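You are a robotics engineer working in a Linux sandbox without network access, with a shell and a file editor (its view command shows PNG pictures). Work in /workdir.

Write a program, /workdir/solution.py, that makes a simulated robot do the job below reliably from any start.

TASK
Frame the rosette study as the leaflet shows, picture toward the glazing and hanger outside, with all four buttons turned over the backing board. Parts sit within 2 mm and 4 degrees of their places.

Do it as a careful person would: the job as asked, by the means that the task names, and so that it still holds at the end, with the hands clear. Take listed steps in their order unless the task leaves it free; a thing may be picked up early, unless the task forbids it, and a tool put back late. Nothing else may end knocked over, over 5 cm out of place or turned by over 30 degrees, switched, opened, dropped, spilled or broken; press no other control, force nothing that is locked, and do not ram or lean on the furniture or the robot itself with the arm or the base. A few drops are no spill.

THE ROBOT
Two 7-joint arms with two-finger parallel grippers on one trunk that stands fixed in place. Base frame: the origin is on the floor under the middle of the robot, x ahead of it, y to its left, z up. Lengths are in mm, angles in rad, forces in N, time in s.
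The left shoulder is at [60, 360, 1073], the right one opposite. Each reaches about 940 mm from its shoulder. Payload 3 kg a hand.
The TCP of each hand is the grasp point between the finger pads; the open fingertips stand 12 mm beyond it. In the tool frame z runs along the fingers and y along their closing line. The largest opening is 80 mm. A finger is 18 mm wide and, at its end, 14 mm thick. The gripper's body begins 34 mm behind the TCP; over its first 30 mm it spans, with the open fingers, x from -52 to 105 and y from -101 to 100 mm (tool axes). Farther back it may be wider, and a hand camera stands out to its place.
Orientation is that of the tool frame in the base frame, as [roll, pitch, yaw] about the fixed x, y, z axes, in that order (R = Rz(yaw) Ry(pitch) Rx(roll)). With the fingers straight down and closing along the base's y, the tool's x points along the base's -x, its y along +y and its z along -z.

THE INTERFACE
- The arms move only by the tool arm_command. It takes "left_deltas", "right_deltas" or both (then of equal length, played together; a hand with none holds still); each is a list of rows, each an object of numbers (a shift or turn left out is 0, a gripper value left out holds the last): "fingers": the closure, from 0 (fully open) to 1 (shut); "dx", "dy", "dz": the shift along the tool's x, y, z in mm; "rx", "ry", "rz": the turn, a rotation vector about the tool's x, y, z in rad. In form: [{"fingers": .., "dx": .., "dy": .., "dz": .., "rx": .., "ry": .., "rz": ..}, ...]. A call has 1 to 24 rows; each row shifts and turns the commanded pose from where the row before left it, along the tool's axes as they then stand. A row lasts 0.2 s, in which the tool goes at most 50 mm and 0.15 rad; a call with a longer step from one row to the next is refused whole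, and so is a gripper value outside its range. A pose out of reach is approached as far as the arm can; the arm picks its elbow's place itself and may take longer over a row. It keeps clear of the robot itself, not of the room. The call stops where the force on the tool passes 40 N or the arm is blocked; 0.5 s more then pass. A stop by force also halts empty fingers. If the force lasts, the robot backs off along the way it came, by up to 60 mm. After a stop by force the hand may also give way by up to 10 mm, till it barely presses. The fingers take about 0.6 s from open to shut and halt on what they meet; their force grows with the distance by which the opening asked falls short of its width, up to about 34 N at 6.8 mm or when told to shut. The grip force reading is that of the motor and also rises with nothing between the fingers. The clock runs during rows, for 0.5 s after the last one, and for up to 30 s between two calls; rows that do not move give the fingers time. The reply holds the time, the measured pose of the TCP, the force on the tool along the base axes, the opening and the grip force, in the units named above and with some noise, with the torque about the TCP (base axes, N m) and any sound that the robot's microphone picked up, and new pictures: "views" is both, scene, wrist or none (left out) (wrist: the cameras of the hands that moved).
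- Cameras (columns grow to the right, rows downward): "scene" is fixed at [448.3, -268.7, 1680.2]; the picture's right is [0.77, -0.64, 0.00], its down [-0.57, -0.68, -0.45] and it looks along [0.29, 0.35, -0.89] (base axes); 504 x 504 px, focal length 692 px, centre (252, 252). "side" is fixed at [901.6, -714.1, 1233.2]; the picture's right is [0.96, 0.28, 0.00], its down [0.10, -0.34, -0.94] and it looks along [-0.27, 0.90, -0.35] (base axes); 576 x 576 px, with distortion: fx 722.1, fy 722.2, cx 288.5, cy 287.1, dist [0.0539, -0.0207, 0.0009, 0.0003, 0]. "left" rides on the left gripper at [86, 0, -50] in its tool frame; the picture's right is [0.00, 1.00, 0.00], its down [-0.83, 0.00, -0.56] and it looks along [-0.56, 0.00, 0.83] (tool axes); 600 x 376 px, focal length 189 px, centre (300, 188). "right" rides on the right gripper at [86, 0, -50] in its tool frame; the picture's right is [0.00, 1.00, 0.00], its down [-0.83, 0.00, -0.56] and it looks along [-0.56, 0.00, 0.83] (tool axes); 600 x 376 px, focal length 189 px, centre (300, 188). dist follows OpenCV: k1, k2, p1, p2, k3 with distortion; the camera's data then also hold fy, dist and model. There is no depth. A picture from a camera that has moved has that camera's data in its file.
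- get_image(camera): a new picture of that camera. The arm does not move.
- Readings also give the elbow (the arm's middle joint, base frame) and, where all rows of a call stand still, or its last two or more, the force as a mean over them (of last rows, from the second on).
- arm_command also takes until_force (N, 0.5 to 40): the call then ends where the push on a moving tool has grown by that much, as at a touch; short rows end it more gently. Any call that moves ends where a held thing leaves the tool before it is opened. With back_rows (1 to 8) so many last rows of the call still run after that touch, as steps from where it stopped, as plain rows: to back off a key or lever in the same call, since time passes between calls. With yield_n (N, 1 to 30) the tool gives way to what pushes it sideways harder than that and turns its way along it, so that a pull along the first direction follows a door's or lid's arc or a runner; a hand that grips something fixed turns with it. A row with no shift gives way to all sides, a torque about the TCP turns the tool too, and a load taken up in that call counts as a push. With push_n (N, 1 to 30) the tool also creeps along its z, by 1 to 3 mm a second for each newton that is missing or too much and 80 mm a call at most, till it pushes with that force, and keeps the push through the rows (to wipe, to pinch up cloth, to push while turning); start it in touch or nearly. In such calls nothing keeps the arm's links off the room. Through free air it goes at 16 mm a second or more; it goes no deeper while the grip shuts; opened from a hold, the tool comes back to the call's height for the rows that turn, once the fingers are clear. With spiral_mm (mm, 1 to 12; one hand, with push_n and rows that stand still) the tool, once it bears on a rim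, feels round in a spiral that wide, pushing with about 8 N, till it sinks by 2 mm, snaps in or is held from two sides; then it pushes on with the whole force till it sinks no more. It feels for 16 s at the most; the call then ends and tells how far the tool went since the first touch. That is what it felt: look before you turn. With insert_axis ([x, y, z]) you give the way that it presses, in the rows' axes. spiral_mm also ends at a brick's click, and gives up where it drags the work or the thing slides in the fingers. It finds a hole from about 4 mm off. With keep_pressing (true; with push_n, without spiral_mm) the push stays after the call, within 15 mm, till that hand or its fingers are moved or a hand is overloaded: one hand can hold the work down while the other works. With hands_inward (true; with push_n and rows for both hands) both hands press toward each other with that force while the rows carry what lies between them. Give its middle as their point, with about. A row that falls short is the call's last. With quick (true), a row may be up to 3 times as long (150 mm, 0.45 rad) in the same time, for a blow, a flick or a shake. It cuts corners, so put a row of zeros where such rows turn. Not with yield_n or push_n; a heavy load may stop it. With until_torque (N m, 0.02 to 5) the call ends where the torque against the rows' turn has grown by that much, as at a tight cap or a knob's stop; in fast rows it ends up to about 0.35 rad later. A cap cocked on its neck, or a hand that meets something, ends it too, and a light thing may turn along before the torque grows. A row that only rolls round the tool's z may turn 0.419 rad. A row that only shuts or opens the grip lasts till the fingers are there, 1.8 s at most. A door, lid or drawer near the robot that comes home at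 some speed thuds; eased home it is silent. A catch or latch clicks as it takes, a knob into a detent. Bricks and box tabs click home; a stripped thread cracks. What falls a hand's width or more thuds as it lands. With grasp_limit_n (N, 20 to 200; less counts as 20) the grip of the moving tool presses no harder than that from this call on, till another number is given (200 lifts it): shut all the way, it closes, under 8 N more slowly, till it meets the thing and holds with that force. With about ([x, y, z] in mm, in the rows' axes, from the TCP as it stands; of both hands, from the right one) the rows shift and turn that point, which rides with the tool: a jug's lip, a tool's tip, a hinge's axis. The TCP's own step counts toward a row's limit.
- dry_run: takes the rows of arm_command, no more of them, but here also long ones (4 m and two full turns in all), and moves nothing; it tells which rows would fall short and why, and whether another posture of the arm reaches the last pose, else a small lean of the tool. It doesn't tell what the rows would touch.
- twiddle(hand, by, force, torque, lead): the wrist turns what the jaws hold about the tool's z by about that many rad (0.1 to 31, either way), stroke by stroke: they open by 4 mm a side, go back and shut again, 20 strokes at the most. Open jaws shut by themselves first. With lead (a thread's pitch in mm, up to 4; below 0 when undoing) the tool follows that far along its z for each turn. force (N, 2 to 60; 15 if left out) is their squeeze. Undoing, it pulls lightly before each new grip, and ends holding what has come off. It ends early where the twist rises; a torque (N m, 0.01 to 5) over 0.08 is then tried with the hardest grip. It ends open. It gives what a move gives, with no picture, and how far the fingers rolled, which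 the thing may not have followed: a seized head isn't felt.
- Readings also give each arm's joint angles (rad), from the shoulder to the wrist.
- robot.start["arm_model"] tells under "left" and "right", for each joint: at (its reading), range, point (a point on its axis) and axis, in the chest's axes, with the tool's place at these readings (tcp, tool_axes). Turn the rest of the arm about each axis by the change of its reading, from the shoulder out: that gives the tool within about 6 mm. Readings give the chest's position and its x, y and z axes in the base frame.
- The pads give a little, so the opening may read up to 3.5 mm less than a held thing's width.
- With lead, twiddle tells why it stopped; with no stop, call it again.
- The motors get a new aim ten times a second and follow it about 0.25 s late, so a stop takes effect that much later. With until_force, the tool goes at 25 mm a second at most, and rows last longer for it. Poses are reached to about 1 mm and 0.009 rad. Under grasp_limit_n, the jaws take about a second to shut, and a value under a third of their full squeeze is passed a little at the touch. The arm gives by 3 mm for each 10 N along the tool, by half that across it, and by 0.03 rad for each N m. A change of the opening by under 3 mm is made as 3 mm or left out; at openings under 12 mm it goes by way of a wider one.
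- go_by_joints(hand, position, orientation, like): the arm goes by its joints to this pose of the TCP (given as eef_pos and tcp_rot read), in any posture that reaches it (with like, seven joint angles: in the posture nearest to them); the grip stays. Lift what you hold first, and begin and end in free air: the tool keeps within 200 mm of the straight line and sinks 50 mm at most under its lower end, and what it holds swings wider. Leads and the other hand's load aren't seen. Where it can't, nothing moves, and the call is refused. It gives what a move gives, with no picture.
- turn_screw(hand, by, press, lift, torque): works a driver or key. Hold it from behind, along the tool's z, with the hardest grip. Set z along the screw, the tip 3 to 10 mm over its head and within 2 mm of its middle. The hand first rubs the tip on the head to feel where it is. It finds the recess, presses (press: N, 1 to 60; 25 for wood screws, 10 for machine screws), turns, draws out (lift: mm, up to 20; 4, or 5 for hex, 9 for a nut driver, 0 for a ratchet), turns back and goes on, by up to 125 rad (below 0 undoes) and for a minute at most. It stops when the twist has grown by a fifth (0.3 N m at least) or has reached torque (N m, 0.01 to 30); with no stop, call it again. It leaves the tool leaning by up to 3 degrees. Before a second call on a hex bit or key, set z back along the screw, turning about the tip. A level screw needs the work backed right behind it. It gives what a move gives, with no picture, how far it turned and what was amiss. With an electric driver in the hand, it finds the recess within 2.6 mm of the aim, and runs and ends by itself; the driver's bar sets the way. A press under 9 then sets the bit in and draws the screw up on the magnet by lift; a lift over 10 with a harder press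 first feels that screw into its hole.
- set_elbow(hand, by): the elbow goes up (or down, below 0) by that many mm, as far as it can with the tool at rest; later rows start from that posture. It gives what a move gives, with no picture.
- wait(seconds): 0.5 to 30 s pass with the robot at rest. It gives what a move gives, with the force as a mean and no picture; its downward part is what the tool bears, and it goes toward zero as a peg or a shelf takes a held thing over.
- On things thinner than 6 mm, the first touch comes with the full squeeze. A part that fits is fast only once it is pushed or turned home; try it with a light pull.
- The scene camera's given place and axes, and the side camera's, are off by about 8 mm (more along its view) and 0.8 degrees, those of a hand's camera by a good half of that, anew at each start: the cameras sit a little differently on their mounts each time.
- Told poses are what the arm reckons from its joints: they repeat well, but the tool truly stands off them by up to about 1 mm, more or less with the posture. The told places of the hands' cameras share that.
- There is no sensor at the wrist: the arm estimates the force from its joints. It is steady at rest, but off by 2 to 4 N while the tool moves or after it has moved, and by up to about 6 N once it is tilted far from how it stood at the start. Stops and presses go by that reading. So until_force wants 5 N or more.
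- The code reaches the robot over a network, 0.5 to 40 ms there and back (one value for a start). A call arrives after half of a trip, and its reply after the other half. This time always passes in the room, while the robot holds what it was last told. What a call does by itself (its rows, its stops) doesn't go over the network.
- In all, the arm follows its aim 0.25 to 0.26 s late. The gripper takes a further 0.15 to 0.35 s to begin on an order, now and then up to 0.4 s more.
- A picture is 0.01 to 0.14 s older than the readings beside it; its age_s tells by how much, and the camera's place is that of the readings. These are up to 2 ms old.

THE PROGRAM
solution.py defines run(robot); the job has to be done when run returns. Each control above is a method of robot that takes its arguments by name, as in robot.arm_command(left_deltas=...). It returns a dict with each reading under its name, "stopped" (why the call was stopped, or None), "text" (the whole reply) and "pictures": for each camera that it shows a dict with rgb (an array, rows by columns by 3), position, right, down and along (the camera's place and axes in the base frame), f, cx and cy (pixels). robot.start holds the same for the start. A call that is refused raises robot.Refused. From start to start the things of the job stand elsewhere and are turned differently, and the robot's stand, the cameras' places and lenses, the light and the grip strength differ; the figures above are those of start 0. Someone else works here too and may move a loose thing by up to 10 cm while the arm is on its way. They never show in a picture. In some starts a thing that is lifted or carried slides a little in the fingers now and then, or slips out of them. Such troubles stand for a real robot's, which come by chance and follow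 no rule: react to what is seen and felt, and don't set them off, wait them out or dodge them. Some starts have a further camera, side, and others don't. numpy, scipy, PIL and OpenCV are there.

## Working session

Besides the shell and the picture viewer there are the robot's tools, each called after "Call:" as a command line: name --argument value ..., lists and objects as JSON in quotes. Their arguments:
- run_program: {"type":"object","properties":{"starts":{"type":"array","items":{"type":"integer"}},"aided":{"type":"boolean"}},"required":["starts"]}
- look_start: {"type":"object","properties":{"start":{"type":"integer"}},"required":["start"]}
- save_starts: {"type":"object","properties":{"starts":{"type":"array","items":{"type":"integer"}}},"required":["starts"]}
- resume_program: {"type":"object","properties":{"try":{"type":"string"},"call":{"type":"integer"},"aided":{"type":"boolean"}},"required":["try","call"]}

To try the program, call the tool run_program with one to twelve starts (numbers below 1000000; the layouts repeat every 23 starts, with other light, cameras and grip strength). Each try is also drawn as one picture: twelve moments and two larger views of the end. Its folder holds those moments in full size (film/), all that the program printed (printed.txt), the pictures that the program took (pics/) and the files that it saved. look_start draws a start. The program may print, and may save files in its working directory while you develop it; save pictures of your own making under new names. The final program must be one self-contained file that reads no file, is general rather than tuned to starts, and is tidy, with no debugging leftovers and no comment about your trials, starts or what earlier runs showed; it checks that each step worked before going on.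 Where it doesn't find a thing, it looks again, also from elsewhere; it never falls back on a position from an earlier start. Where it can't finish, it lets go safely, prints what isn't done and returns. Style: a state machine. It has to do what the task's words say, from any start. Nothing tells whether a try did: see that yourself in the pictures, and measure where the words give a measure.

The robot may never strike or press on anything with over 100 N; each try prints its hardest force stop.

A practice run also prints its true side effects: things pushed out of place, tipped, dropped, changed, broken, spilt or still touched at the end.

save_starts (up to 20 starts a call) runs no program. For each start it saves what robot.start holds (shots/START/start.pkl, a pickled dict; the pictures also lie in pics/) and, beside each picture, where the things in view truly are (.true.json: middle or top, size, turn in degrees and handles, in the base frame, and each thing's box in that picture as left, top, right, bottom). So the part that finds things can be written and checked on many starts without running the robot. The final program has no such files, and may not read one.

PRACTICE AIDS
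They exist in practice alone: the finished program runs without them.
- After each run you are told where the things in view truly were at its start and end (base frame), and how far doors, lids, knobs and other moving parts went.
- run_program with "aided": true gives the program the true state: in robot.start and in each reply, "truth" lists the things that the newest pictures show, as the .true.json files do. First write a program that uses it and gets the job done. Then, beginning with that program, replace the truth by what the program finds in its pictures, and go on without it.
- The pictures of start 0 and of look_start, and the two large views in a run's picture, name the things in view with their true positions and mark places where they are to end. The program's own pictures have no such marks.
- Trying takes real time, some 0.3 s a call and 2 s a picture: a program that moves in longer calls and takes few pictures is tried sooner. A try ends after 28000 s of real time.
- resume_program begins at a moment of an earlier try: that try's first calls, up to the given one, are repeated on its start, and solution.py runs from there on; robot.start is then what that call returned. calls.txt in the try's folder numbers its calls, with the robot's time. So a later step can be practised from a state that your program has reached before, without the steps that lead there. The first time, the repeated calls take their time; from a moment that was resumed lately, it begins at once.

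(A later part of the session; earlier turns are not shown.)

Call:
run_program --starts '[1,3,4,5,6,8,9,11,12,13]' --aided true

```text
start 1: the program ran to its end; ended at 345 s after 241 calls; force stops 1, the hardest at 40 N; side effects: none; picture: runs/015_start1/film.png
truly, at the start (base frame, mm): picture frame middle [595.0, 159.0, 769.0], turned -38.0 degrees; glazing pane middle [720.0, -40.0, 821.0], turned -45.0 degrees; window mount middle [747.0, -13.0, 821.0], turned -45.0 degrees; rosette study middle [771.0, 11.0, 821.0], turned -45.0 degrees; backing board middle [797.0, 38.0, 821.0], turned -45.0 degrees; framing leaflet middle [721.0, 361.0, 893.0], turned -45.0 degrees; back turn button middle [628.0, 217.0, 782.0], turned to 0.0 degrees (shut 0.0, open 90.0); left turn button middle [520.0, 205.0, 782.0], turned to 0.0 degrees (shut 0.0, open 90.0); right turn button middle [671.0, 112.0, 782.0], turned to 0.0 degrees (shut 0.0, open 90.0); front turn button middle [563.0, 101.0, 782.0], turned to 0.0 degrees (shut 0.0, open 90.0); framing rack middle [762.0, 2.0, 797.0], turned -45.0 degrees; brush drawer middle [570.0, 273.0, 648.0], slid to 0.0 (shut 0.0, open 300.0); blank sheet middle [948.0, -198.0, 760.0], its own corners [[836.0, -200.0, 761.0], [961.0, -308.0, 761.0], [1059.0, -195.0, 761.0], [934.0, -87.0, 761.0]], 100% lying open
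truly, at the end (base frame, mm): picture frame middle [599.0, 164.0, 769.0], turned -39.0 degrees; glazing pane middle [600.0, 163.0, 768.0], turned -39.0 degrees; window mount middle [600.0, 163.0, 771.0], turned -39.0 degrees; rosette study middle [600.0, 163.0, 773.0], turned -39.0 degrees; backing board middle [600.0, 163.0, 777.0], turned -39.0 degrees; back turn button middle [635.0, 208.0, 782.0], turned to 90.8 degrees (shut 0.0, open 90.0); front turn button middle [564.0, 120.0, 782.0], turned to 89.8 degrees (shut 0.0, open 90.0); right turn button middle [660.0, 115.0, 782.0], turned to 89.8 degrees (shut 0.0, open 90.0); left turn button middle [539.0, 213.0, 782.0], turned to 89.9 degrees (shut 0.0, open 90.0); framing leaflet middle [721.0, 361.0, 893.0], turned -45.0 degrees; framing rack middle [766.0, 7.0, 797.0], turned -47.0 degrees; brush drawer middle [570.0, 273.0, 648.0], slid to 0.0 (shut 0.0, open 300.0); flower painting middle [999.0, 194.0, 761.0], its own corners [[885.0, 196.0, 762.0], [1012.0, 84.0, 763.0], [1110.0, 191.0, 762.0], [989.0, 304.0, 762.0]], 100% lying open
truly, parts that move: back turn button turns from 0 (shut) to 90 (open) degrees: 0 at the start, 0 to 90.8 on the way, 90.8 at the end; left turn button turns from 0 (shut) to 90 (open) degrees: 0 at the start, 0 to 89.9 on the way, 89.9 at the end; right turn button turns from 0 (shut) to 90 (open) degrees: 0 at the start, 0 to 89.8 on the way, 89.8 at the end; front turn button turns from 0 (shut) to 90 (open) degrees: 0 at the start, 0 to 90.1 on the way, 89.8 at the end; brush drawer slides from 0 (shut) to 300 (open) mm: 0 at the start, 0 to 0 on the way, 0 at the end

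start 3: the program ran to its end; ended at 355 s after 242 calls; force stops 0; side effects: none; picture: runs/015_start3/film.png
truly, at the start (base frame, mm): picture frame middle [693.0, -88.0, 769.0], turned -144.0 degrees; glazing pane middle [815.0, -272.0, 821.0], turned -40.0 degrees; window mount middle [840.0, -244.0, 821.0], turned -40.0 degrees; rosette study middle [862.0, -217.0, 821.0], turned -40.0 degrees; backing board middle [886.0, -189.0, 821.0], turned -40.0 degrees; framing leaflet middle [793.0, 137.0, 893.0], turned -45.0 degrees; front turn button middle [646.0, -41.0, 782.0], turned to 0.0 degrees (shut 0.0, open 90.0); left turn button middle [758.0, -27.0, 782.0], turned to 0.0 degrees (shut 0.0, open 90.0); right turn button middle [628.0, -148.0, 782.0], turned to 0.0 degrees (shut 0.0, open 90.0); back turn button middle [740.0, -135.0, 782.0], turned to 0.0 degrees (shut 0.0, open 90.0)
truly, at the end (base frame, mm): picture frame middle [692.0, -80.0, 769.0], turned -146.0 degrees; glazing pane middle [693.0, -79.0, 768.0], turned 34.0 degrees; window mount middle [692.0, -79.0, 771.0], turned 34.0 degrees; rosette study middle [692.0, -80.0, 773.0], turned 34.0 degrees; backing board middle [692.0, -80.0, 777.0], turned 34.0 degrees; front turn button middle [661.0, -33.0, 782.0], turned to 90.4 degrees (shut 0.0, open 90.0); back turn button middle [724.0, -126.0, 782.0], turned to 89.5 degrees (shut 0.0, open 90.0); right turn button middle [628.0, -123.0, 782.0], turned to 89.8 degrees (shut 0.0, open 90.0); left turn button middle [757.0, -36.0, 782.0], turned to 89.7 degrees (shut 0.0, open 90.0); framing leaflet middle [793.0, 137.0, 893.0], turned -45.0 degrees; framing rack middle [839.0, -240.0, 797.0], turned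 -40.0 degrees; brush drawer middle [640.0, 61.0, 648.0], slid to 0.0 (shut 0.0, open 300.0); small watercolour block cover middle [458.0, 798.0, 872.0], turned to -0.0 degrees (shut 0.0, open 180.0); small watercolour block middle [460.0, 799.0, 865.0], turned -53.0 degrees; flower painting middle [1070.0, -19.0, 761.0], its own corners [[956.0, -16.0, 762.0], [1083.0, -128.0, 763.0], [1181.0, -22.0, 762.0], [1060.0, 91.0, 762.0]], 100% lying open
truly, parts that move: front turn button turns from 0 (shut) to 90 (open) degrees: 0 at the start, 0 to 90.4 on the way, 90.4 at the end; left turn button turns from 0 (shut) to 90 (open) degrees: 0 at the start, 0 to 89.7 on the way, 89.7 at the end; right turn button turns from 0 (shut) to 90 (open) degrees: 0 at the start, 0 to 89.8 on the way, 89.8 at the end; back turn button turns from 0 (shut) to 90 (open) degrees: 0 at the start, 0 to 89.5 on the way, 89.5 at the end; small watercolour block cover turns from 0 (shut) to 180 (open) degrees: -0 at the start, -0 to -0 on the way, -0 at the end; brush drawer slides from 0 (shut) to 300 (open) mm: 0 at the start, 0 to 0 on the way, 0 at the end

start 4: the program ran to its end; ended at 452 s after 306 calls; force stops 0; side effects: none; picture: runs/015_start4/film.png
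truly, at the start (base frame, mm): picture frame middle [661.0, 1.0, 769.0], turned 124.0 degrees; glazing pane middle [810.0, -198.0, 821.0], turned -67.0 degrees; window mount middle [844.0, -183.0, 821.0], turned -67.0 degrees; rosette study middle [876.0, -169.0, 821.0], turned -67.0 degrees; backing board middle [910.0, -155.0, 821.0], turned -67.0 degrees; framing leaflet middle [792.0, 219.0, 893.0], turned -45.0 degrees; back turn button middle [612.0, -44.0, 782.0], turned to 0.0 degrees (shut 0.0, open 90.0); right turn button middle [604.0, 69.0, 782.0], turned to 0.0 degrees (shut 0.0, open 90.0); front turn button middle [710.0, 46.0, 782.0], turned to 0.0 degrees (shut 0.0, open 90.0); left turn button middle [718.0, -66.0, 782.0], turned to 0.0 degrees (shut 0.0, open 90.0); brush drawer middle [640.0, 132.0, 648.0], slid to 0.0 (shut 0.0, open 300.0)
truly, at the end (base frame, mm): picture frame middle [661.0, 13.0, 769.0], turned 128.0 degrees; glazing pane middle [662.0, 14.0, 768.0], turned -52.0 degrees; window mount middle [662.0, 14.0, 771.0], turned -51.0 degrees; rosette study middle [662.0, 14.0, 773.0], turned -51.0 degrees; backing board middle [662.0, 14.0, 777.0], turned -51.0 degrees; front turn button middle [705.0, 48.0, 782.0], turned to 89.8 degrees (shut 0.0, open 90.0); back turn button middle [617.0, -22.0, 782.0], turned to 89.0 degrees (shut 0.0, open 90.0); left turn button middle [710.0, -48.0, 782.0], turned to 89.6 degrees (shut 0.0, open 90.0); right turn button middle [613.0, 75.0, 782.0], turned to 89.9 degrees (shut 0.0, open 90.0); framing leaflet middle [792.0, 219.0, 893.0], turned -45.0 degrees; framing rack middle [862.0, -174.0, 797.0], turned -66.0 degrees; brush drawer middle [640.0, 132.0, 648.0], slid to 0.0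 (shut 0.0, open 300.0); small watercolour block cover middle [458.0, 869.0, 872.0], turned to -0.0 degrees (shut 0.0, open 180.0)
truly, parts that move: back turn button turns from 0 (shut) to 90 (open) degrees: 0 at the start, 0 to 90.9 on the way, 89 at the end; right turn button turns from 0 (shut) to 90 (open) degrees: 0 at the start, 0 to 89.9 on the way, 89.9 at the end; front turn button turns from 0 (shut) to 90 (open) degrees: 0 at the start, 0 to 89.8 on the way, 89.8 at the end; left turn button turns from 0 (shut) to 90 (open) degrees: 0 at the start, 0 to 89.6 on the way, 89.6 at the end; brush drawer slides from 0 (shut) to 300 (open) mm: 0 at the start, 0 to 0 on the way, 0 at the end; small watercolour block cover turns from 0 (shut) to 180 (open) degrees: -0 at the start, -0 to -0 on the way, -0 at the end; mixing flap turns from 0 (shut) to 180 (open) degrees: 180 at the start, 180 to 180 on the way, 180 at the end

start 5: the program ran to its end; ended at 316 s after 215 calls; force stops 0; side effects: none; picture: runs/015_start5/film.png
truly, at the start (base frame, mm): picture frame middle [486.0, -218.0, 769.0], turned -155.0 degrees; glazing pane middle [443.0, -498.0, 821.0], turned -72.0 degrees; window mount middle [479.0, -487.0, 821.0], turned -72.0 degrees; rosette study middle [511.0, -476.0, 821.0], turned -72.0 degrees; backing board middle [547.0, -465.0, 821.0], turned -72.0 degrees; front turn button middle [449.0, -162.0, 782.0], turned to 0.0 degrees (shut 0.0, open 90.0); left turn button middle [561.0, -171.0, 782.0], turned to 0.0 degrees (shut 0.0, open 90.0); right turn button middle [411.0, -264.0, 782.0], turned to 0.0 degrees (shut 0.0, open 90.0); back turn button middle [523.0, -273.0, 782.0], turned to 0.0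 degrees (shut 0.0, open 90.0); framing rack middle [500.0, -480.0, 797.0], turned -72.0 degrees; framing leaflet middle [726.0, -258.0, 893.0], turned -90.0 degrees; brush drawer middle [546.0, -210.0, 648.0], slid to 0.0 (shut 0.0, open 300.0)
truly, at the end (base frame, mm): picture frame middle [475.0, -232.0, 769.0], turned -150.0 degrees; glazing pane middle [475.0, -231.0, 768.0], turned -151.0 degrees; window mount middle [475.0, -231.0, 771.0], turned -150.0 degrees; rosette study middle [475.0, -231.0, 773.0], turned -150.0 degrees; backing board middle [475.0, -232.0, 777.0], turned -150.0 degrees; back turn button middle [503.0, -280.0, 782.0], turned to 90.1 degrees (shut 0.0, open 90.0); front turn button middle [447.0, -183.0, 782.0], turned to 90.6 degrees (shut 0.0, open 90.0); left turn button middle [543.0, -193.0, 782.0], turned to 90.3 degrees (shut 0.0, open 90.0); right turn button middle [407.0, -271.0, 782.0], turned to 89.7 degrees (shut 0.0, open 90.0); framing leaflet middle [726.0, -258.0, 893.0], turned -90.0 degrees; framing rack middle [501.0, -480.0, 797.0], turned -72.0 degrees; brush drawer middle [546.0, -210.0, 648.0], slid to 0.0 (shut 0.0, open 300.0)
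truly, parts that move: front turn button turns from 0 (shut) to 90 (open) degrees: 0 at the start, 0 to 90.6 on the way, 90.6 at the end; left turn button turns from 0 (shut) to 90 (open) degrees: 0 at the start, 0 to 90.3 on the way, 90.3 at the end; right turn button turns from 0 (shut) to 90 (open) degrees: 0 at the start, 0 to 89.7 on the way, 89.7 at the end; back turn button turns from 0 (shut) to 90 (open) degrees: 0 at the start, 0 to 90.1 on the way, 90.1 at the end; brush drawer slides from 0 (shut) to 300 (open) mm: 0 at the start, 0 to 0 on the way, 0 at the end; mixing flap turns from 0 (shut) to 180 (open) degrees: 180 at the start, 180 to 180 on the way, 180 at the end

start 6: the program ran to its end; ended at 346 s after 234 calls; force stops 0; side effects: none; picture: runs/015_start6/film.png
truly, at the start (base frame, mm): picture frame middle [553.0, 124.0, 769.0], turned 102.0 degrees; glazing pane middle [732.0, -129.0, 821.0], turned -26.0 degrees; window mount middle [748.0, -95.0, 821.0], turned -26.0 degrees; rosette study middle [763.0, -64.0, 821.0], turned -26.0 degrees; backing board middle [779.0, -31.0, 821.0], turned -26.0 degrees; framing leaflet middle [721.0, 290.0, 893.0], turned -45.0 degrees; right turn button middle [525.0, 208.0, 782.0], turned to 0.0 degrees (shut 0.0, open 90.0); front turn button middle [616.0, 148.0, 782.0], turned to 0.0 degrees (shut 0.0, open 90.0); back turn button middle [491.0, 100.0, 782.0], turned to 0.0 degrees (shut 0.0, open 90.0); left turn button middle [582.0, 40.0, 782.0], turned to 0.0 degrees (shut 0.0, open 90.0); framing rack middle [758.0, -75.0, 797.0], turned -26.0 degrees
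truly, at the end (base frame, mm): picture frame middle [550.0, 119.0, 769.0], turned 104.0 degrees; glazing pane middle [549.0, 120.0, 768.0], turned 104.0 degrees; window mount middle [549.0, 120.0, 771.0], turned 103.0 degrees; rosette study middle [549.0, 120.0, 773.0], turned 104.0 degrees; backing board middle [549.0, 119.0, 777.0], turned 104.0 degrees; back turn button middle [495.0, 106.0, 782.0], turned to 90.7 degrees (shut 0.0, open 90.0); front turn button middle [604.0, 133.0, 782.0], turned to 89.6 degrees (shut 0.0, open 90.0); right turn button middle [531.0, 195.0, 782.0], turned to 89.6 degrees (shut 0.0, open 90.0); left turn button middle [568.0, 44.0, 782.0], turned to 90.4 degrees (shut 0.0, open 90.0); framing leaflet middle [721.0, 290.0, 893.0], turned -45.0 degrees; brush drawer middle [570.0, 202.0, 648.0], slid to 0.0 (shut 0.0, open 300.0); framing rack middle [759.0, -73.0, 797.0], turned -27.0 degrees
truly, parts that move: right turn button turns from 0 (shut) to 90 (open) degrees: 0 at the start, 0 to 89.6 on the way, 89.6 at the end; front turn button turns from 0 (shut) to 90 (open) degrees: 0 at the start, 0 to 89.6 on the way, 89.6 at the end; back turn button turns from 0 (shut) to 90 (open) degrees: 0 at the start, 0 to 90.7 on the way, 90.7 at the end; left turn button turns from 0 (shut) to 90 (open) degrees: 0 at the start, 0 to 90.4 on the way, 90.4 at the end; brush drawer slides from 0 (shut) to 300 (open) mm: 0 at the start, 0 to 0 on the way, 0 at the end; mixing flap turns from 0 (shut) to 180 (open) degrees: 180 at the start, 180 to 180 on the way, 180 at the end

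start 8: the program ran to its end; ended at 428 s after 286 calls; force stops 0; side effects: none; picture: runs/015_start8/film.png
truly, at the start (base frame, mm): picture frame middle [586.0, 79.0, 769.0], turned 34.0 degrees; glazing pane middle [713.0, -113.0, 821.0], turned -26.0 degrees; window mount middle [729.0, -79.0, 821.0], turned -26.0 degrees; rosette study middle [744.0, -48.0, 821.0], turned -26.0 degrees; backing board middle [760.0, -15.0, 821.0], turned -26.0 degrees; framing leaflet middle [724.0, 287.0, 893.0], turned -44.0 degrees; back turn button middle [541.0, 129.0, 782.0], turned to 0.0 degrees (shut 0.0, open 90.0); right turn button middle [653.0, 136.0, 782.0], turned to 0.0 degrees (shut 0.0, open 90.0); left turn button middle [518.0, 22.0, 782.0], turned to 0.0 degrees (shut 0.0, open 90.0); front turn button middle [630.0, 30.0, 782.0], turned to 0.0 degrees (shut 0.0, open 90.0); brush drawer middle [570.0, 202.0, 648.0], slid to 0.0 (shut 0.0, open 300.0); framing rack middle [738.0, -60.0, 797.0], turned -26.0 degrees
truly, at the end (base frame, mm): picture frame middle [587.0, 81.0, 769.0], turned 32.0 degrees; glazing pane middle [586.0, 81.0, 768.0], turned 32.0 degrees; window mount middle [587.0, 81.0, 771.0], turned 32.0 degrees; rosette study middle [587.0, 81.0, 773.0], turned 32.0 degrees; backing board middle [587.0, 81.0, 777.0], turned 32.0 degrees; back turn button middle [557.0, 128.0, 782.0], turned to 91.1 degrees (shut 0.0, open 90.0); front turn button middle [616.0, 33.0, 782.0], turned to 89.0 degrees (shut 0.0, open 90.0); right turn button middle [653.0, 122.0, 782.0], turned to 89.5 degrees (shut 0.0, open 90.0); left turn button middle [520.0, 39.0, 782.0], turned to 89.8 degrees (shut 0.0, open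 90.0); framing leaflet middle [724.0, 287.0, 893.0], turned -44.0 degrees; framing rack middle [740.0, -56.0, 797.0], turned -28.0 degrees; brush drawer middle [570.0, 202.0, 648.0], slid to 0.0 (shut 0.0, open 300.0)
truly, parts that move: back turn button turns from 0 (shut) to 90 (open) degrees: 0 at the start, 0 to 92.1 on the way, 91.1 at the end; right turn button turns from 0 (shut) to 90 (open) degrees: 0 at the start, 0 to 89.5 on the way, 89.5 at the end; left turn button turns from 0 (shut) to 90 (open) degrees: 0 at the start, 0 to 89.9 on the way, 89.8 at the end; front turn button turns from 0 (shut) to 90 (open) degrees: 0 at the start, 0 to 89 on the way, 89 at the end; brush drawer slides from 0 (shut) to 300 (open) mm: 0 at the start, 0 to 0 on the way, 0 at the end; mixing flap turns from 0 (shut) to 180 (open) degrees: 180 at the start, 180 to 180 on the way, 180 at the end

start 9: the program ran to its end; ended at 365 s after 254 calls; force stops 0; side effects: none; picture: runs/015_start9/film.png
truly, at the start (base frame, mm): picture frame middle [723.0, 142.0, 769.0], turned -94.0 degrees; glazing pane middle [673.0, -100.0, 821.0], turned -83.0 degrees; window mount middle [710.0, -96.0, 821.0], turned -83.0 degrees; rosette study middle [745.0, -92.0, 821.0], turned -83.0 degrees; backing board middle [781.0, -87.0, 821.0], turned -83.0 degrees; front turn button middle [657.0, 137.0, 782.0], turned to 0.0 degrees (shut 0.0, open 90.0); left turn button middle [720.0, 230.0, 782.0], turned to 0.0 degrees (shut 0.0, open 90.0); right turn button middle [726.0, 53.0, 782.0], turned to 0.0 degrees (shut 0.0, open 90.0); blank sheet middle [730.0, -360.0, 760.0], its own corners [[649.0, -283.0, 761.0], [661.0, -448.0, 761.0], [811.0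, -437.0, 761.0], [799.0, -272.0, 761.0]], 100% lying open; back turn button middle [790.0, 147.0, 782.0], turned to 0.0 degrees (shut 0.0, open 90.0); framing rack middle [732.0, -93.0, 797.0], turned -83.0 degrees
truly, at the end (base frame, mm): picture frame middle [723.0, 133.0, 769.0], turned -91.0 degrees; glazing pane middle [723.0, 133.0, 768.0], turned -91.0 degrees; window mount middle [723.0, 132.0, 771.0], turned -91.0 degrees; rosette study middle [723.0, 132.0, 773.0], turned -91.0 degrees; backing board middle [723.0, 132.0, 777.0], turned -91.0 degrees; back turn button middle [779.0, 132.0, 782.0], turned to 89.1 degrees (shut 0.0, open 90.0); front turn button middle [667.0, 134.0, 782.0], turned to 89.7 degrees (shut 0.0, open 90.0); left turn button middle [724.0, 211.0, 782.0], turned to 89.0 degrees (shut 0.0, open 90.0); right turn button middle [722.0, 55.0, 782.0], turned to 88.6 degrees (shut 0.0, open 90.0); framing leaflet middle [965.0, 195.0, 893.0], turned -90.0 degrees; framing rack middle [715.0, -84.0, 797.0], turned -83.0 degrees; brush drawer middle [796.0, 240.0, 648.0], slid to 0.0 (shut 0.0, open 300.0)
truly, parts that move: front turn button turns from 0 (shut) to 90 (open) degrees: 0 at the start, 0 to 89.8 on the way, 89.7 at the end; left turn button turns from 0 (shut) to 90 (open) degrees: 0 at the start, 0 to 89 on the way, 89 at the end; right turn button turns from 0 (shut) to 90 (open) degrees: 0 at the start, 0 to 88.6 on the way, 88.6 at the end; back turn button turns from 0 (shut) to 90 (open) degrees: 0 at the start, 0 to 89.1 on the way, 89.1 at the end; brush drawer slides from 0 (shut) to 300 (open) mm: 0 at the start, 0 to 0 on the way, 0 at the end; mixing flap turns from 0 (shut) to 180 (open) degrees: 180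 at the start, 180 to 180 on the way, 180 at the end

start 11: the program ran to its end; ended at 314 s after 154 calls; force stops 0; side effects: none; picture: runs/015_start11/film.png
truly, at the start (base frame, mm): picture frame middle [489.0, -255.0, 769.0], turned -179.0 degrees; glazing pane middle [444.0, -521.0, 821.0], turned -123.0 degrees; window mount middle [475.0, -541.0, 821.0], turned -123.0 degrees; rosette study middle [504.0, -560.0, 821.0], turned -123.0 degrees; backing board middle [535.0, -580.0, 821.0], turned -123.0 degrees; framing rack middle [494.0, -553.0, 797.0], turned -123.0 degrees; back turn button middle [500.0, -321.0, 782.0], turned to 0.0 degrees (shut 0.0, open 90.0); right turn button middle [401.0, -267.0, 782.0], turned to 0.0 degrees (shut 0.0, open 90.0); front turn button middle [478.0, -190.0, 782.0], turned to 0.0 degrees (shut 0.0, open 90.0); left turn button middle [577.0, -243.0, 782.0], turned to 0.0 degrees (shut 0.0, open 90.0); framing leaflet middle [715.0, -256.0, 893.0], turned -90.0 degrees
truly, at the end (base frame, mm): picture frame middle [489.0, -255.0, 769.0], turned -179.0 degrees; glazing pane middle [428.0, -452.0, 781.0], turned -124.0 degrees; window mount middle [475.0, -541.0, 821.0], turned -124.0 degrees; rosette study middle [504.0, -560.0, 821.0], turned -124.0 degrees; backing board middle [532.0, -579.0, 821.0], turned -124.0 degrees; framing rack middle [493.0, -553.0, 797.0], turned -124.0 degrees; back turn button middle [500.0, -321.0, 782.0], turned to 0.0 degrees (shut 0.0, open 90.0); right turn button middle [401.0, -267.0, 782.0], turned to 0.0 degrees (shut 0.0, open 90.0); left turn button middle [577.0, -243.0, 782.0], turned to 0.0 degrees (shut 0.0, open 90.0); front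 turn button middle [478.0, -190.0, 782.0], turned to 0.0 degrees (shut 0.0, open 90.0); framing leaflet middle [715.0, -256.0, 893.0], turned -90.0 degrees; blank sheet middle [480.0, -810.0, 760.0], its own corners [[399.0, -733.0, 761.0], [411.0, -898.0, 761.0], [561.0, -887.0, 761.0], [549.0, -722.0, 761.0]], 100% lying open; flower painting middle [793.0, -570.0, 761.0], its own corners [[714.0, -488.0, 762.0], [725.0, -656.0, 763.0], [870.0, -650.0, 762.0], [864.0, -485.0, 762.0]], 100% lying open; brush drawer middle [546.0, -210.0, 648.0], slid to 0.0 (shut 0.0, open 300.0)
truly, parts that move: back turn button turns from 0 (shut) to 90 (open) degrees: 0 at the start, 0 to 0 on the way, 0 at the end; right turn button turns from 0 (shut) to 90 (open) degrees: 0 at the start, 0 to 0 on the way, 0 at the end; front turn button turns from 0 (shut) to 90 (open) degrees: 0 at the start, 0 to 0 on the way, 0 at the end; left turn button turns from 0 (shut) to 90 (open) degrees: 0 at the start, 0 to 0 on the way, 0 at the end; brush drawer slides from 0 (shut) to 300 (open) mm: 0 at the start, 0 to 0 on the way, 0 at the end; mixing flap turns from 0 (shut) to 180 (open) degrees: 180 at the start, 180 to 180 on the way, 180 at the end
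carry: the right hand fell short: stopped in row 5 (right hand): the held thing left the tool; the commanded pose is now the measured one
pick: the fingers shut to 0.0 mm, which isn't the glazing pane
pick: the glazing pane doesn't show in its slot
pick: the glazing pane doesn't show in its slot
pick: the fingers shut to 0.0 mm, which isn't the glazing pane
pick: the glazing pane doesn't show in its slot
pick: the glazing pane doesn't show in its slot
pick: the glazing pane doesn't show in its slot
pick: the glazing pane doesn't show in its slot
pick: the fingers shut to 0.0 mm, which isn't the glazing pane
pick: the fingers shut to 0.0 mm, which isn't the glazing pane
pick: the fingers shut to 0.0 mm, which isn't the glazing pane
pick: the glazing pane doesn't show in its slot
Not done: the glazing pane isn't in the frame.
Not done: the window mount isn't in the frame.
Not done: the rosette study isn't in the frame.
Not done: the backing board isn't in the frame.
Not done: 4 of the buttons aren't turned.

start 12: the program ran to its end; ended at 405 s after 290 calls; force stops 0; side effects: none; picture: runs/015_start12/film.png
truly, at the start (base frame, mm): picture frame middle [652.0, 27.0, 769.0], turned -51.0 degrees; glazing pane middle [778.0, -169.0, 821.0], turned -63.0 degrees; window mount middle [811.0, -152.0, 821.0], turned -63.0 degrees; rosette study middle [842.0, -136.0, 821.0], turned -63.0 degrees; backing board middle [875.0, -119.0, 821.0], turned -63.0 degrees; framing leaflet middle [798.0, 205.0, 893.0], turned -46.0 degrees; left turn button middle [589.0, 89.0, 782.0], turned to 0.0 degrees (shut 0.0, open 90.0); back turn button middle [697.0, 76.0, 782.0], turned to 0.0 degrees (shut 0.0, open 90.0); front turn button middle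 [607.0, -22.0, 782.0], turned to 0.0 degrees (shut 0.0, open 90.0); right turn button middle [715.0, -36.0, 782.0], turned to 0.0 degrees (shut 0.0, open 90.0); framing rack middle [831.0, -142.0, 797.0], turned -63.0 degrees
truly, at the end (base frame, mm): picture frame middle [659.0, 26.0, 769.0], turned -52.0 degrees; glazing pane middle [660.0, 26.0, 768.0], turned -52.0 degrees; window mount middle [659.0, 26.0, 771.0], turned -52.0 degrees; rosette study middle [658.0, 26.0, 773.0], turned -52.0 degrees; backing board middle [659.0, 26.0, 777.0], turned -52.0 degrees; front turn button middle [615.0, -8.0, 782.0], turned to 90.0 degrees (shut 0.0, open 90.0); back turn button middle [704.0, 60.0, 782.0], turned to 90.6 degrees (shut 0.0, open 90.0); left turn button middle [611.0, 88.0, 782.0], turned to 90.2 degrees (shut 0.0, open 90.0); right turn button middle [707.0, -36.0, 782.0], turned to 89.4 degrees (shut 0.0, open 90.0); framing leaflet middle [798.0, 205.0, 893.0], turned -46.0 degrees; framing rack middle [830.0, -141.0, 797.0], turned -63.0 degrees; brush drawer middle [640.0, 131.0, 648.0], slid to 0.0 (shut 0.0, open 300.0)
truly, parts that move: left turn button turns from 0 (shut) to 90 (open) degrees: 0 at the start, 0 to 90.2 on the way, 90.2 at the end; back turn button turns from 0 (shut) to 90 (open) degrees: 0 at the start, 0 to 90.6 on the way, 90.6 at the end; front turn button turns from 0 (shut) to 90 (open) degrees: 0 at the start, 0 to 90.3 on the way, 90 at the end; right turn button turns from 0 (shut) to 90 (open) degrees: 0 at the start, 0 to 89.4 on the way, 89.4 at the end; brush drawer slides from 0 (shut) to 300 (open) mm: 0 at the start, 0 to 0 on the way, 0 at the end

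start 13: the program ran to its end; ended at 388 s after 258 calls; force stops 0; side effects: none; picture: runs/015_start13/film.png
truly, at the start (base frame, mm): picture frame middle [634.0, 103.0, 769.0], turned -123.0 degrees; glazing pane middle [790.0, -117.0, 821.0], turned -31.0 degrees; window mount middle [809.0, -85.0, 821.0], turned -31.0 degrees; rosette study middle [826.0, -55.0, 821.0], turned -31.0 degrees; backing board middle [845.0, -23.0, 821.0], turned -31.0 degrees; front turn button middle [573.0, 131.0, 782.0], turned to 0.0 degrees (shut 0.0, open 90.0); right turn button middle [594.0, 24.0, 782.0], turned to 0.0 degrees (shut 0.0, open 90.0); left turn button middle [674.0, 182.0, 782.0], turned to 0.0 degrees (shut 0.0, open 90.0); back turn button middle [694.0, 76.0, 782.0], turned to 0.0 degrees (shut 0.0, open 90.0); framing leaflet middle [792.0, 277.0, 893.0], turned -44.0 degrees; brush drawer middle [640.0, 202.0, 648.0], slid to 0.0 (shut 0.0, open 300.0)
truly, at the end (base frame, mm): picture frame middle [633.0, 99.0, 769.0], turned -123.0 degrees; glazing pane middle [634.0, 99.0, 768.0], turned 57.0 degrees; window mount middle [634.0, 99.0, 771.0], turned 56.0 degrees; rosette study middle [634.0, 99.0, 773.0], turned 56.0 degrees; backing board middle [634.0, 100.0, 777.0], turned 57.0 degrees; back turn button middle [680.0, 69.0, 782.0], turned to 89.8 degrees (shut 0.0, open 90.0); front turn button middle [586.0, 130.0, 782.0], turned to 89.6 degrees (shut 0.0, open 90.0); left turn button middle [676.0, 165.0, 782.0], turned to 90.2 degrees (shut 0.0, open 90.0); right turn button middle [590.0, 34.0, 782.0], turned to 90.1 degrees (shut 0.0, open 90.0); framing leaflet middle [792.0, 277.0, 893.0], turned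 -44.0 degrees; framing rack middle [822.0, -62.0, 797.0], turned -30.0 degrees; brush drawer middle [640.0, 202.0, 648.0], slid to 0.0 (shut 0.0, open 300.0)
truly, parts that move: front turn button turns from 0 (shut) to 90 (open) degrees: 0 at the start, 0 to 89.6 on the way, 89.6 at the end; right turn button turns from 0 (shut) to 90 (open) degrees: 0 at the start, 0 to 90.1 on the way, 90.1 at the end; left turn button turns from 0 (shut) to 90 (open) degrees: 0 at the start, 0 to 90.2 on the way, 90.2 at the end; back turn button turns from 0 (shut) to 90 (open) degrees: 0 at the start, 0 to 89.9 on the way, 89.8 at the end; brush drawer slides from 0 (shut) to 300 (open) mm: 0 at the start, 0 to 0 on the way, 0 at the end
```

```bash
cd /workdir && python3 sm.py 015
```

```text
015_start1: [-4.5 -0.4 -4.1 -0.5 -0.1 0. ]
  #18 pane l u-42 g0 h180 T-0.1 L0.9,-1.5,0.2 P9.7
  #50 ! arm_command stops so far: 1, the hardest at 40 N | stopped in row 11 (left hand): the force on the tool passed its limit at 40 N P9.7
  #51 ! arm_command stops so far: 1, the hardest at 40 N
  #52 ! arm_command stops so far: 1, the hardest at 40 N
  #52 mount l u-42 g-15 h180
  #54 ! arm_command stops so far: 1, the hardest at 40 N
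  #55 ! arm_command stops so far: 1, the hardest at 40 N
  #57 ! arm_command stops so far: 1, the hardest at 40 N
  #58 ! arm_command stops so far: 1, the hardest at 40 N
  #59 ! arm_command stops so far: 1, the hardest at 40 N
  #60 ! arm_command stops so far: 1, the hardest at 40 N
  #61 ! arm_command stops so far: 1, the hardest at 40 N
  #63 ! arm_command stops so far: 1, the hardest at 40 N
  #65 ! arm_command stops so far: 1, the hardest at 40 N
  #66 ! arm_command stops so far: 1, the hardest at 40 N
  #67 ! arm_command stops so far: 1, the hardest at 40 N
  #68 ! arm_command stops so far: 1, the hardest at 40 N T2.2
  #69 ! arm_command stops so far: 1, the hardest at 40 N
  #70 ! arm_command stops so far: 1, the hardest at 40 N
  #71 ! arm_command stops so far: 1, the hardest at 40 N L0.9,-2.3,0.4
  #73 ! arm_command stops so far: 1, the hardest at 40 N
  #74 ! arm_command stops so far: 1, the hardest at 40 N
  #75 ! arm_command stops so far: 1, the hardest at 40 N
  #77 ! arm_command stops so far: 1, the hardest at 40 N
  #78 ! arm_command stops so far: 1, the hardest at 40 N
  #80 ! arm_command stops so far: 1, the hardest at 40 N
  #81 ! arm_command stops so far: 1, the hardest at 40 N P10.3
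  #82 ! arm_command stops so far: 1, the hardest at 40 N
  #83 ! arm_command stops so far: 1, the hardest at 40 N
  #84 ! arm_command stops so far: 1, the hardest at 40 N P9.9
  #85 ! arm_command stops so far: 1, the hardest at 40 N
  #86 ! arm_command stops so far: 1, the hardest at 40 N
  #86 study l u-42 g-15 h180
  #88 ! arm_command stops so far: 1, the hardest at 40 N
  #89 ! arm_command stops so far: 1, the hardest at 40 N
  #91 ! arm_command stops so far: 1, the hardest at 40 N
  #92 ! arm_command stops so far: 1, the hardest at 40 N
  #93 ! arm_command stops so far: 1, the hardest at 40 N
  #94 ! arm_command stops so far: 1, the hardest at 40 N
  #95 ! arm_command stops so far: 1, the hardest at 40 N
  #97 ! arm_command stops so far: 1, the hardest at 40 N
  #99 ! arm_command stops so far: 1, the hardest at 40 N
  #100 ! arm_command stops so far: 1, the hardest at 40 N
  #101 ! arm_command stops so far: 1, the hardest at 40 N
  #102 ! arm_command stops so far: 1, the hardest at 40 N T2.2
  #103 ! arm_command stops so far: 1, the hardest at 40 N
  #104 ! arm_command stops so far: 1, the hardest at 40 N
  #105 ! arm_command stops so far: 1, the hardest at 40 N L1.3,-2.7,0.7
  #107 ! arm_command stops so far: 1, the hardest at 40 N
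  #108 ! arm_command stops so far: 1, the hardest at 40 N
  #109 ! arm_command stops so far: 1, the hardest at 40 N
  #111 ! arm_command stops so far: 1, the hardest at 40 N
  #112 ! arm_command stops so far: 1, the hardest at 40 N
  #114 ! arm_command stops so far: 1, the hardest at 40 N
  #115 ! arm_command stops so far: 1, the hardest at 40 N P10.4
  #116 ! arm_command stops so far: 1, the hardest at 40 N
  #117 ! arm_command stops so far: 1, the hardest at 40 N
  #118 ! arm_command stops so far: 1, the hardest at 40 N P10.3
  #119 ! arm_command stops so far: 1, the hardest at 40 N
  #120 ! arm_command stops so far: 1, the hardest at 40 N
  #120 board l u-42 g-15 h180
  #122 ! arm_command stops so far: 1, the hardest at 40 N
  #123 ! arm_command stops so far: 1, the hardest at 40 N
  #125 ! arm_command stops so far: 1, the hardest at 40 N
  #126 ! arm_command stops so far: 1, the hardest at 40 N
  #127 ! arm_command stops so far: 1, the hardest at 40 N
  #128 ! arm_command stops so far: 1, the hardest at 40 N
  #129 ! arm_command stops so far: 1, the hardest at 40 N
  #131 ! arm_command stops so far: 1, the hardest at 40 N
  #133 ! arm_command stops so far: 1, the hardest at 40 N
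  #134 ! arm_command stops so far: 1, the hardest at 40 N
  #135 ! arm_command stops so far: 1, the hardest at 40 N
  #136 ! arm_command stops so far: 1, the hardest at 40 N T0.7
  #137 ! arm_command stops so far: 1, the hardest at 40 N
  #138 ! arm_command stops so far: 1, the hardest at 40 N
  #139 ! arm_command stops so far: 1, the hardest at 40 N L1.7,-2.9,0.3
  #141 ! arm_command stops so far: 1, the hardest at 40 N
  #142 ! arm_command stops so far: 1, the hardest at 40 N
  #143 ! arm_command stops so far: 1, the hardest at 40 N
  #145 ! arm_command stops so far: 1, the hardest at 40 N
  #146 ! arm_command stops so far: 1, the hardest at 40 N
  #148 ! arm_command stops so far: 1, the hardest at 40 N
  #149 ! arm_command stops so far: 1, the hardest at 40 N P10.2
  #150 ! arm_command stops so far: 1, the hardest at 40 N
  #151 ! arm_command stops so far: 1, the hardest at 40 N
  #152 ! arm_command stops so far: 1, the hardest at 40 N P10.0
  #153 ! arm_command stops so far: 1, the hardest at 40 N
  #154 ! arm_command stops so far: 1, the hardest at 40 N lB0
  #156 ! arm_command stops so far: 1, the hardest at 40 N
  #157 ! arm_command stops so far: 1, the hardest at 40 N
  #159 ! arm_command stops so far: 1, the hardest at 40 N
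  #160 ! arm_command stops so far: 1, the hardest at 40 N
  #161 ! arm_command stops so far: 1, the hardest at 40 N
  #162 ! arm_command stops so far: 1, the hardest at 40 N
  #163 ! arm_command stops so far: 1, the hardest at 40 N
  #164 ! arm_command stops so far: 1, the hardest at 40 N
  #165 ! arm_command stops so far: 1, the hardest at 40 N lB1
  #168 ! arm_command stops so far: 1, the hardest at 40 N
  #169 ! arm_command stops so far: 1, the hardest at 40 N
  #171 ! arm_command stops so far: 1, the hardest at 40 N
  #172 ! arm_command stops so far: 1, the hardest at 40 N
  #173 ! arm_command stops so far: 1, the hardest at 40 N
  #174 ! arm_command stops so far: 1, the hardest at 40 N
  #175 ! arm_command stops so far: 1, the hardest at 40 N
  #176 ! arm_command stops so far: 1, the hardest at 40 N
  #177 ! arm_command stops so far: 1, the hardest at 40 N
  #178 DRAG picture frame left by [-38.6 -10.4] h[ 0.1 53. ]
  #180 ! arm_command stops so far: 1, the hardest at 40 N
  #181 ! arm_command stops so far: 1, the hardest at 40 N
  #182 ! arm_command stops so far: 1, the hardest at 40 N
  #184 ! arm_command stops so far: 1, the hardest at 40 N
  #185 ! arm_command stops so far: 1, the hardest at 40 N
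  #186 ! arm_command stops so far: 1, the hardest at 40 N
  #187 ! arm_command stops so far: 1, the hardest at 40 N
  #188 ! arm_command stops so far: 1, the hardest at 40 N
  #189 ! arm_command stops so far: 1, the hardest at 40 N
  #190 ! arm_command stops so far: 1, the hardest at 40 N lB2
  #193 ! arm_command stops so far: 1, the hardest at 40 N
  #194 ! arm_command stops so far: 1, the hardest at 40 N
  #196 ! arm_command stops so far: 1, the hardest at 40 N
  #197 ! arm_command stops so far: 1, the hardest at 40 N
  #198 ! arm_command stops so far: 1, the hardest at 40 N
  #199 ! arm_command stops so far: 1, the hardest at 40 N
  #200 ! arm_command stops so far: 1, the hardest at 40 N
  #201 ! arm_command stops so far: 1, the hardest at 40 N
  #202 ! arm_command stops so far: 1, the hardest at 40 N lB2
  #205 ! arm_command stops so far: 1, the hardest at 40 N
  #206 ! arm_command stops so far: 1, the hardest at 40 N
  #208 ! arm_command stops so far: 1, the hardest at 40 N
  #209 ! arm_command stops so far: 1, the hardest at 40 N
  #210 ! arm_command stops so far: 1, the hardest at 40 N
  #211 ! arm_command stops so far: 1, the hardest at 40 N
  #212 ! arm_command stops so far: 1, the hardest at 40 N lB3
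  #215 ! arm_command stops so far: 1, the hardest at 40 N
  #216 ! arm_command stops so far: 1, the hardest at 40 N
  #218 ! arm_command stops so far: 1, the hardest at 40 N
  #219 ! arm_command stops so far: 1, the hardest at 40 N
  #220 ! arm_command stops so far: 1, the hardest at 40 N
  #221 ! arm_command stops so far: 1, the hardest at 40 N
  #222 ! arm_command stops so far: 1, the hardest at 40 N
  #223 DRAG picture frame left by [39.3 14.7] h[ 0.1 53. ]
  #225 ! arm_command stops so far: 1, the hardest at 40 N
  #226 ! arm_command stops so far: 1, the hardest at 40 N
  #227 ! arm_command stops so far: 1, the hardest at 40 N
  #229 ! arm_command stops so far: 1, the hardest at 40 N
  #230 ! arm_command stops so far: 1, the hardest at 40 N
  #231 ! arm_command stops so far: 1, the hardest at 40 N
  #232 ! arm_command stops so far: 1, the hardest at 40 N
  #233 ! arm_command stops so far: 1, the hardest at 40 N
  #234 ! arm_command stops so far: 1, the hardest at 40 N
  #235 ! arm_command stops so far: 1, the hardest at 40 N
  #238 ! arm_command stops so far: 1, the hardest at 40 N
  #240 ! arm_command stops so far: 1, the hardest at 40 N
  #241 ! arm_command stops so far: 1, the hardest at 40 N
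  [241   345] real 702s cpu 40s {'frame': 0.74, 'rack': 0.75, 'sheet': 0.73}
015_start11: [ 0.3 0.1 5.9 0.2 -0.4 0.2]
  #18 pane r u42 g0 h180
  #29 ! arm_command stopped in row 5 (right hand): the held thing left the tool; the commanded pose is now the measured one
  #29 PRINT carry: the right hand fell short: stopped in row 5 (right hand): the held thing left the tool; the commanded pose is now the
  #34 pane r u42 g15 h180
  #41 PRINT pick: the fingers shut to 0.0 mm, which isn't the glazing pane
  #46 pane r u42 g-15 h180
  #50 PRINT pick: the glazing pane doesn't show in its slot
  #54 pane r u42 g0 h180
  #58 PRINT pick: the glazing pane doesn't show in its slot
  #62 pane r u42 g15 h180
  #70 PRINT pick: the fingers shut to 0.0 mm, which isn't the glazing pane
  #75 pane r u42 g-15 h180
  #79 PRINT pick: the glazing pane doesn't show in its slot
  #83 pane r u42 g0 h180
  #87 PRINT pick: the glazing pane doesn't show in its slot
  #91 pane r u42 g15 h180
  #95 PRINT pick: the glazing pane doesn't show in its slot
  #99 pane r u42 g-15 h180
  #103 PRINT pick: the glazing pane doesn't show in its slot
  #107 pane r u-42 g15 h180
  #116 PRINT pick: the fingers shut to 0.0 mm, which isn't the glazing pane
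  #121 pane r u-42 g15 h180
  #129 PRINT pick: the fingers shut to 0.0 mm, which isn't the glazing pane
  #134 pane r u42 g15 h0
  #143 PRINT pick: the fingers shut to 0.0 mm, which isn't the glazing pane
  #148 pane r u-42 g0 h180
  #153 PRINT pick: the glazing pane doesn't show in its slot
  #154 PRINT Not done: the glazing pane isn't in the frame.
  #154 PRINT Not done: the window mount isn't in the frame.
  #154 PRINT Not done: the rosette study isn't in the frame.
  #154 PRINT Not done: the backing board isn't in the frame.
  #154 PRINT Not done: 4 of the buttons aren't turned.
  [154   314] real 604s cpu 190s {'frame': 0.86, 'rack': 0.57, 'sheet': 0.26}
015_start12: [-1.9 -2.3 0.8 0.2 0.4 -0.5]
  #18 pane r u-42 g0 h180 T0.7 L0.7,-1.4,0.3 P9.8 P9.7
  #53 mount r u-42 g0 h180 T0.9 L1.1,-2.5,0.2 P9.7 P9.6
  #87 DRAG framing rack right by [-58.  -15.5] h[-40.  -72.7]
  #99 study r u-42 g0 h180 T0.9 L-3.9,-2.5,6.1 T1.3 L2.9,-2.8,0.1 T2.6 L2.9,-2.7,0.2 T1.2 L0.5,-1.7,0.4 P9.8 P9.9
  #166 board r u-42 g0 h180 T1.8 L0.2,-2.5,0.3 P9.9 P9.7 rB0 rB1
  #225 DRAG picture frame right by [-28.3 -28.3] h[ 0.1 53. ] rB2 rB3
  #262 DRAG picture frame right by [29.  32.3] h[-0. 53.]
  #274 DRAG framing rack right by [58.2 16.2] h[-40.  -72.7]
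  [290   405] real 815s cpu 50s {'frame': 0.74, 'rack': 0.69, 'sheet': 0.58}
015_start13: [ 2.6 -3.6 -8.1 0.1 -0.1 0.2]
  #18 pane r u-42 g-15 h0 T1.6 L0.7,-1.4,0.4 P10.4 P10.3
  #53 mount r u-42 g-15 h0 T9.3 L5.3,-4.7,4.8 T3.5 L0.6,-4.5,0.4 P10.5 P10.5
  #98 study r u-42 g-15 h0 T1.5 L1.6,-2.5,0.6 P10.7 P10.6 [-3.1 2.6 -2.8 0.1 -0.3 0.1]
  #147 board l u-42 g-15 h0 T1.1 L1.5,-4.9,-0. P10.3 P10.3 lB1 lB2 lB3
  #218 DRAG picture frame left by [-96.6  25.9] h[  0. -53.] lB0
  #241 DRAG picture frame left by [ 97.3 -20.7] h[  0. -53.]
  [258   388] real 794s cpu 45s {'frame': 0.71, 'rack': 0.8, 'sheet': 0.69}
015_start3: [ 3.3 -3.4 1.5 0. 0.7 -0.4]
  #18 pane r u-42 g-15 h0 T0.6 L0.4,-1.8,0.6 P10.4 P10.5
  #53 mount r u-42 g-15 h0 T7.5 L-0.5,-4.1,0.5 P10.4 P10.5
  #86 study r u-42 g-15 h0 T2.0 L0.8,-3.2,0.9 P10.7 P10.7
  #119 DRAG framing rack right by [-14.1 -14.1] h[-40.  -72.5]
  #131 board r u-42 g-15 h0 T0.7 L1.,-2.9,0.6 P10.5 P10.4 rB1 rB2
  #190 DRAG picture frame right by [-30. -52.] h[-75.   0.] rB3 rB0
  #225 DRAG picture frame right by [27.9 52.1] h[-75.   -0.1]
  [242   355] real 724s cpu 43s {'frame': 0.8, 'rack': 0.7, 'sheet': 0.8}
015_start4: [ 0.1 0.8 3.3 -0.4 0.1 -0. ]
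  #18 pane r u42 g15 h180 T1.1 L1.6,-1.3,0.1 P10.9 P10.7
  #52 DRAG framing rack right by [-100.    0.] h[-40.  -72.7]
  #64 mount r u-42 g0 h180 T1.0 L2.6,-1.8,0.2 T1.7 L1.7,-2.2,0.1 P10.7 P10.6
  #109 study r u-42 g0 h180 T0.5 L2.9,-1.8,0.1 T1.7 L1.9,-1.8,0.1 P10.9 P10.6
  #152 board r u-42 g0 h180 T1.0 L1.2,-2.4,0.1 P10.8 P10.5 rB0 rB1 [ 3.6 -2.8 12.6 -0.5 0.2 0.5]
  #226 DRAG picture frame left by [-38.6  10.4] h[ 0. 53.] lB3 lB2 lB2
  #275 DRAG picture frame left by [40.3 -9.2] h[ 0.2 53. ]
  #287 DRAG framing rack right by [96.7 -2.8] h[-40.  -72.5]
  [306   452] real 887s cpu 58s {'frame': 0.71, 'rack': 0.68, 'sheet': 0.54}
015_start5: [-1.1 -0.7 -2.6 0.4 0.1 -0.4]
  #18 pane r u42 g0 h180 T0.8 L-1.,-1.4,0.3 P10.4 P10.1
  #52 mount r u42 g0 h180 T8.6 L-0.2,-3.7,0.2 P10.3 P10.4
  #82 study r u42 g0 h180 T2.8 L-1.2,-3.,0.4 P10.4 P10.4
  #116 board r u42 g0 h180 T4.9 L-0.3,-2.9,0.3 P10.8 P10.5 rB1 rB2 rB3
  #186 DRAG picture frame right by [-20.   0.] h[-75.   -0.1] rB0
  [215   316] real 635s cpu 35s {'frame': 0.78, 'rack': 0.79, 'sheet': 0.72}
015_start6: [-3. -3.7 4.5 -0.2 -0.1 -0.1]
  #18 pane r u-42 g0 h0 T1.2 L-0.1,-1.6,0.2 P10.2 P10.1
  #54 mount r u-42 g0 h0 T9.2 L6.2,-4.,4.3 T1.5 L-0.,-6.,0.3 P10.3 P10.5
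  #100 study r u-42 g-15 h0 T1.2 L0.7,-3.9,0.8 P10.6 P10.8
  #135 board r u-42 g-15 h0 T2.9 L4.3,-3.6,2.7 T1.4 L-0.4,-4.3,0.5 P10.6 P10.5 rB2 rB1 rB0 rB3
  [234   346] real 740s cpu 37s {'frame': 0.78, 'rack': 0.82, 'sheet': 0.74}
015_start8: [ 1.3 -2.5 1. -0.6 -0.2 0.3]
  #18 DRAG picture frame right by [-14.1  14.1] h[-13.  66.]
  #29 pane r u-42 g0 h0 T0.6 L0.6,-2.6,0.4 P9.9 P10.2
  #63 mount r u-42 g0 h0 T1.0 L0.4,-3.7,0.2 P10.2 P10.0
  #97 study r u-42 g-15 h0 T1.3 L1.6,-1.5,2.8 T1.0 L2.,-1.6,3. T1.3 L-0.4,-3.6,0.9 P10.4 P10.5
  #152 board r u-42 g-15 h0 T1.3 L1.4,-3.8,0.4 P10.7 P10.5 rB1 rB2 rB3 rB3
  #233 DRAG picture frame right by [-14.1 -14.1] h[-75.   0.] rB0
  #257 DRAG picture frame right by [29.2 -1.6] h[ 0.2 53. ] rB1
  [286   428] real 895s cpu 76s {'frame': 0.78, 'rack': 0.81, 'sheet': 0.7}
015_start9: [-1.8 -2.5 5.4 -0.1 -0.1 0.1]
  #18 pane l u-42 g-15 h180 T1.4 L-0.,-1.7,0.5 P10.6 P10.5
  #51 mount l u-42 g-15 h180 T1.3 L0.8,-2.6,0.6 P10.6 P10.4
  #84 study l u-42 g-15 h180 T1.5 L0.,-3.2,0.5 P10.8 P10.8
  #118 DRAG framing rack left by [-17.3  10. ] h[-40.  -43.5]
  #130 board l u-42 g-15 h180 T1.1 L0.3,-2.9,0.7 P10.6 P10.5 lB1 lB1 lB0 lB3
  #212 DRAG picture frame left by [-34.6  20. ] h[-0. 53.] lB2
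  #237 DRAG picture frame left by [ 36.  -17.6] h[-0. 53.]
  [254   365] real 705s cpu 46s {'frame': 0.69, 'rack': 0.73, 'sheet': 0.59}
```

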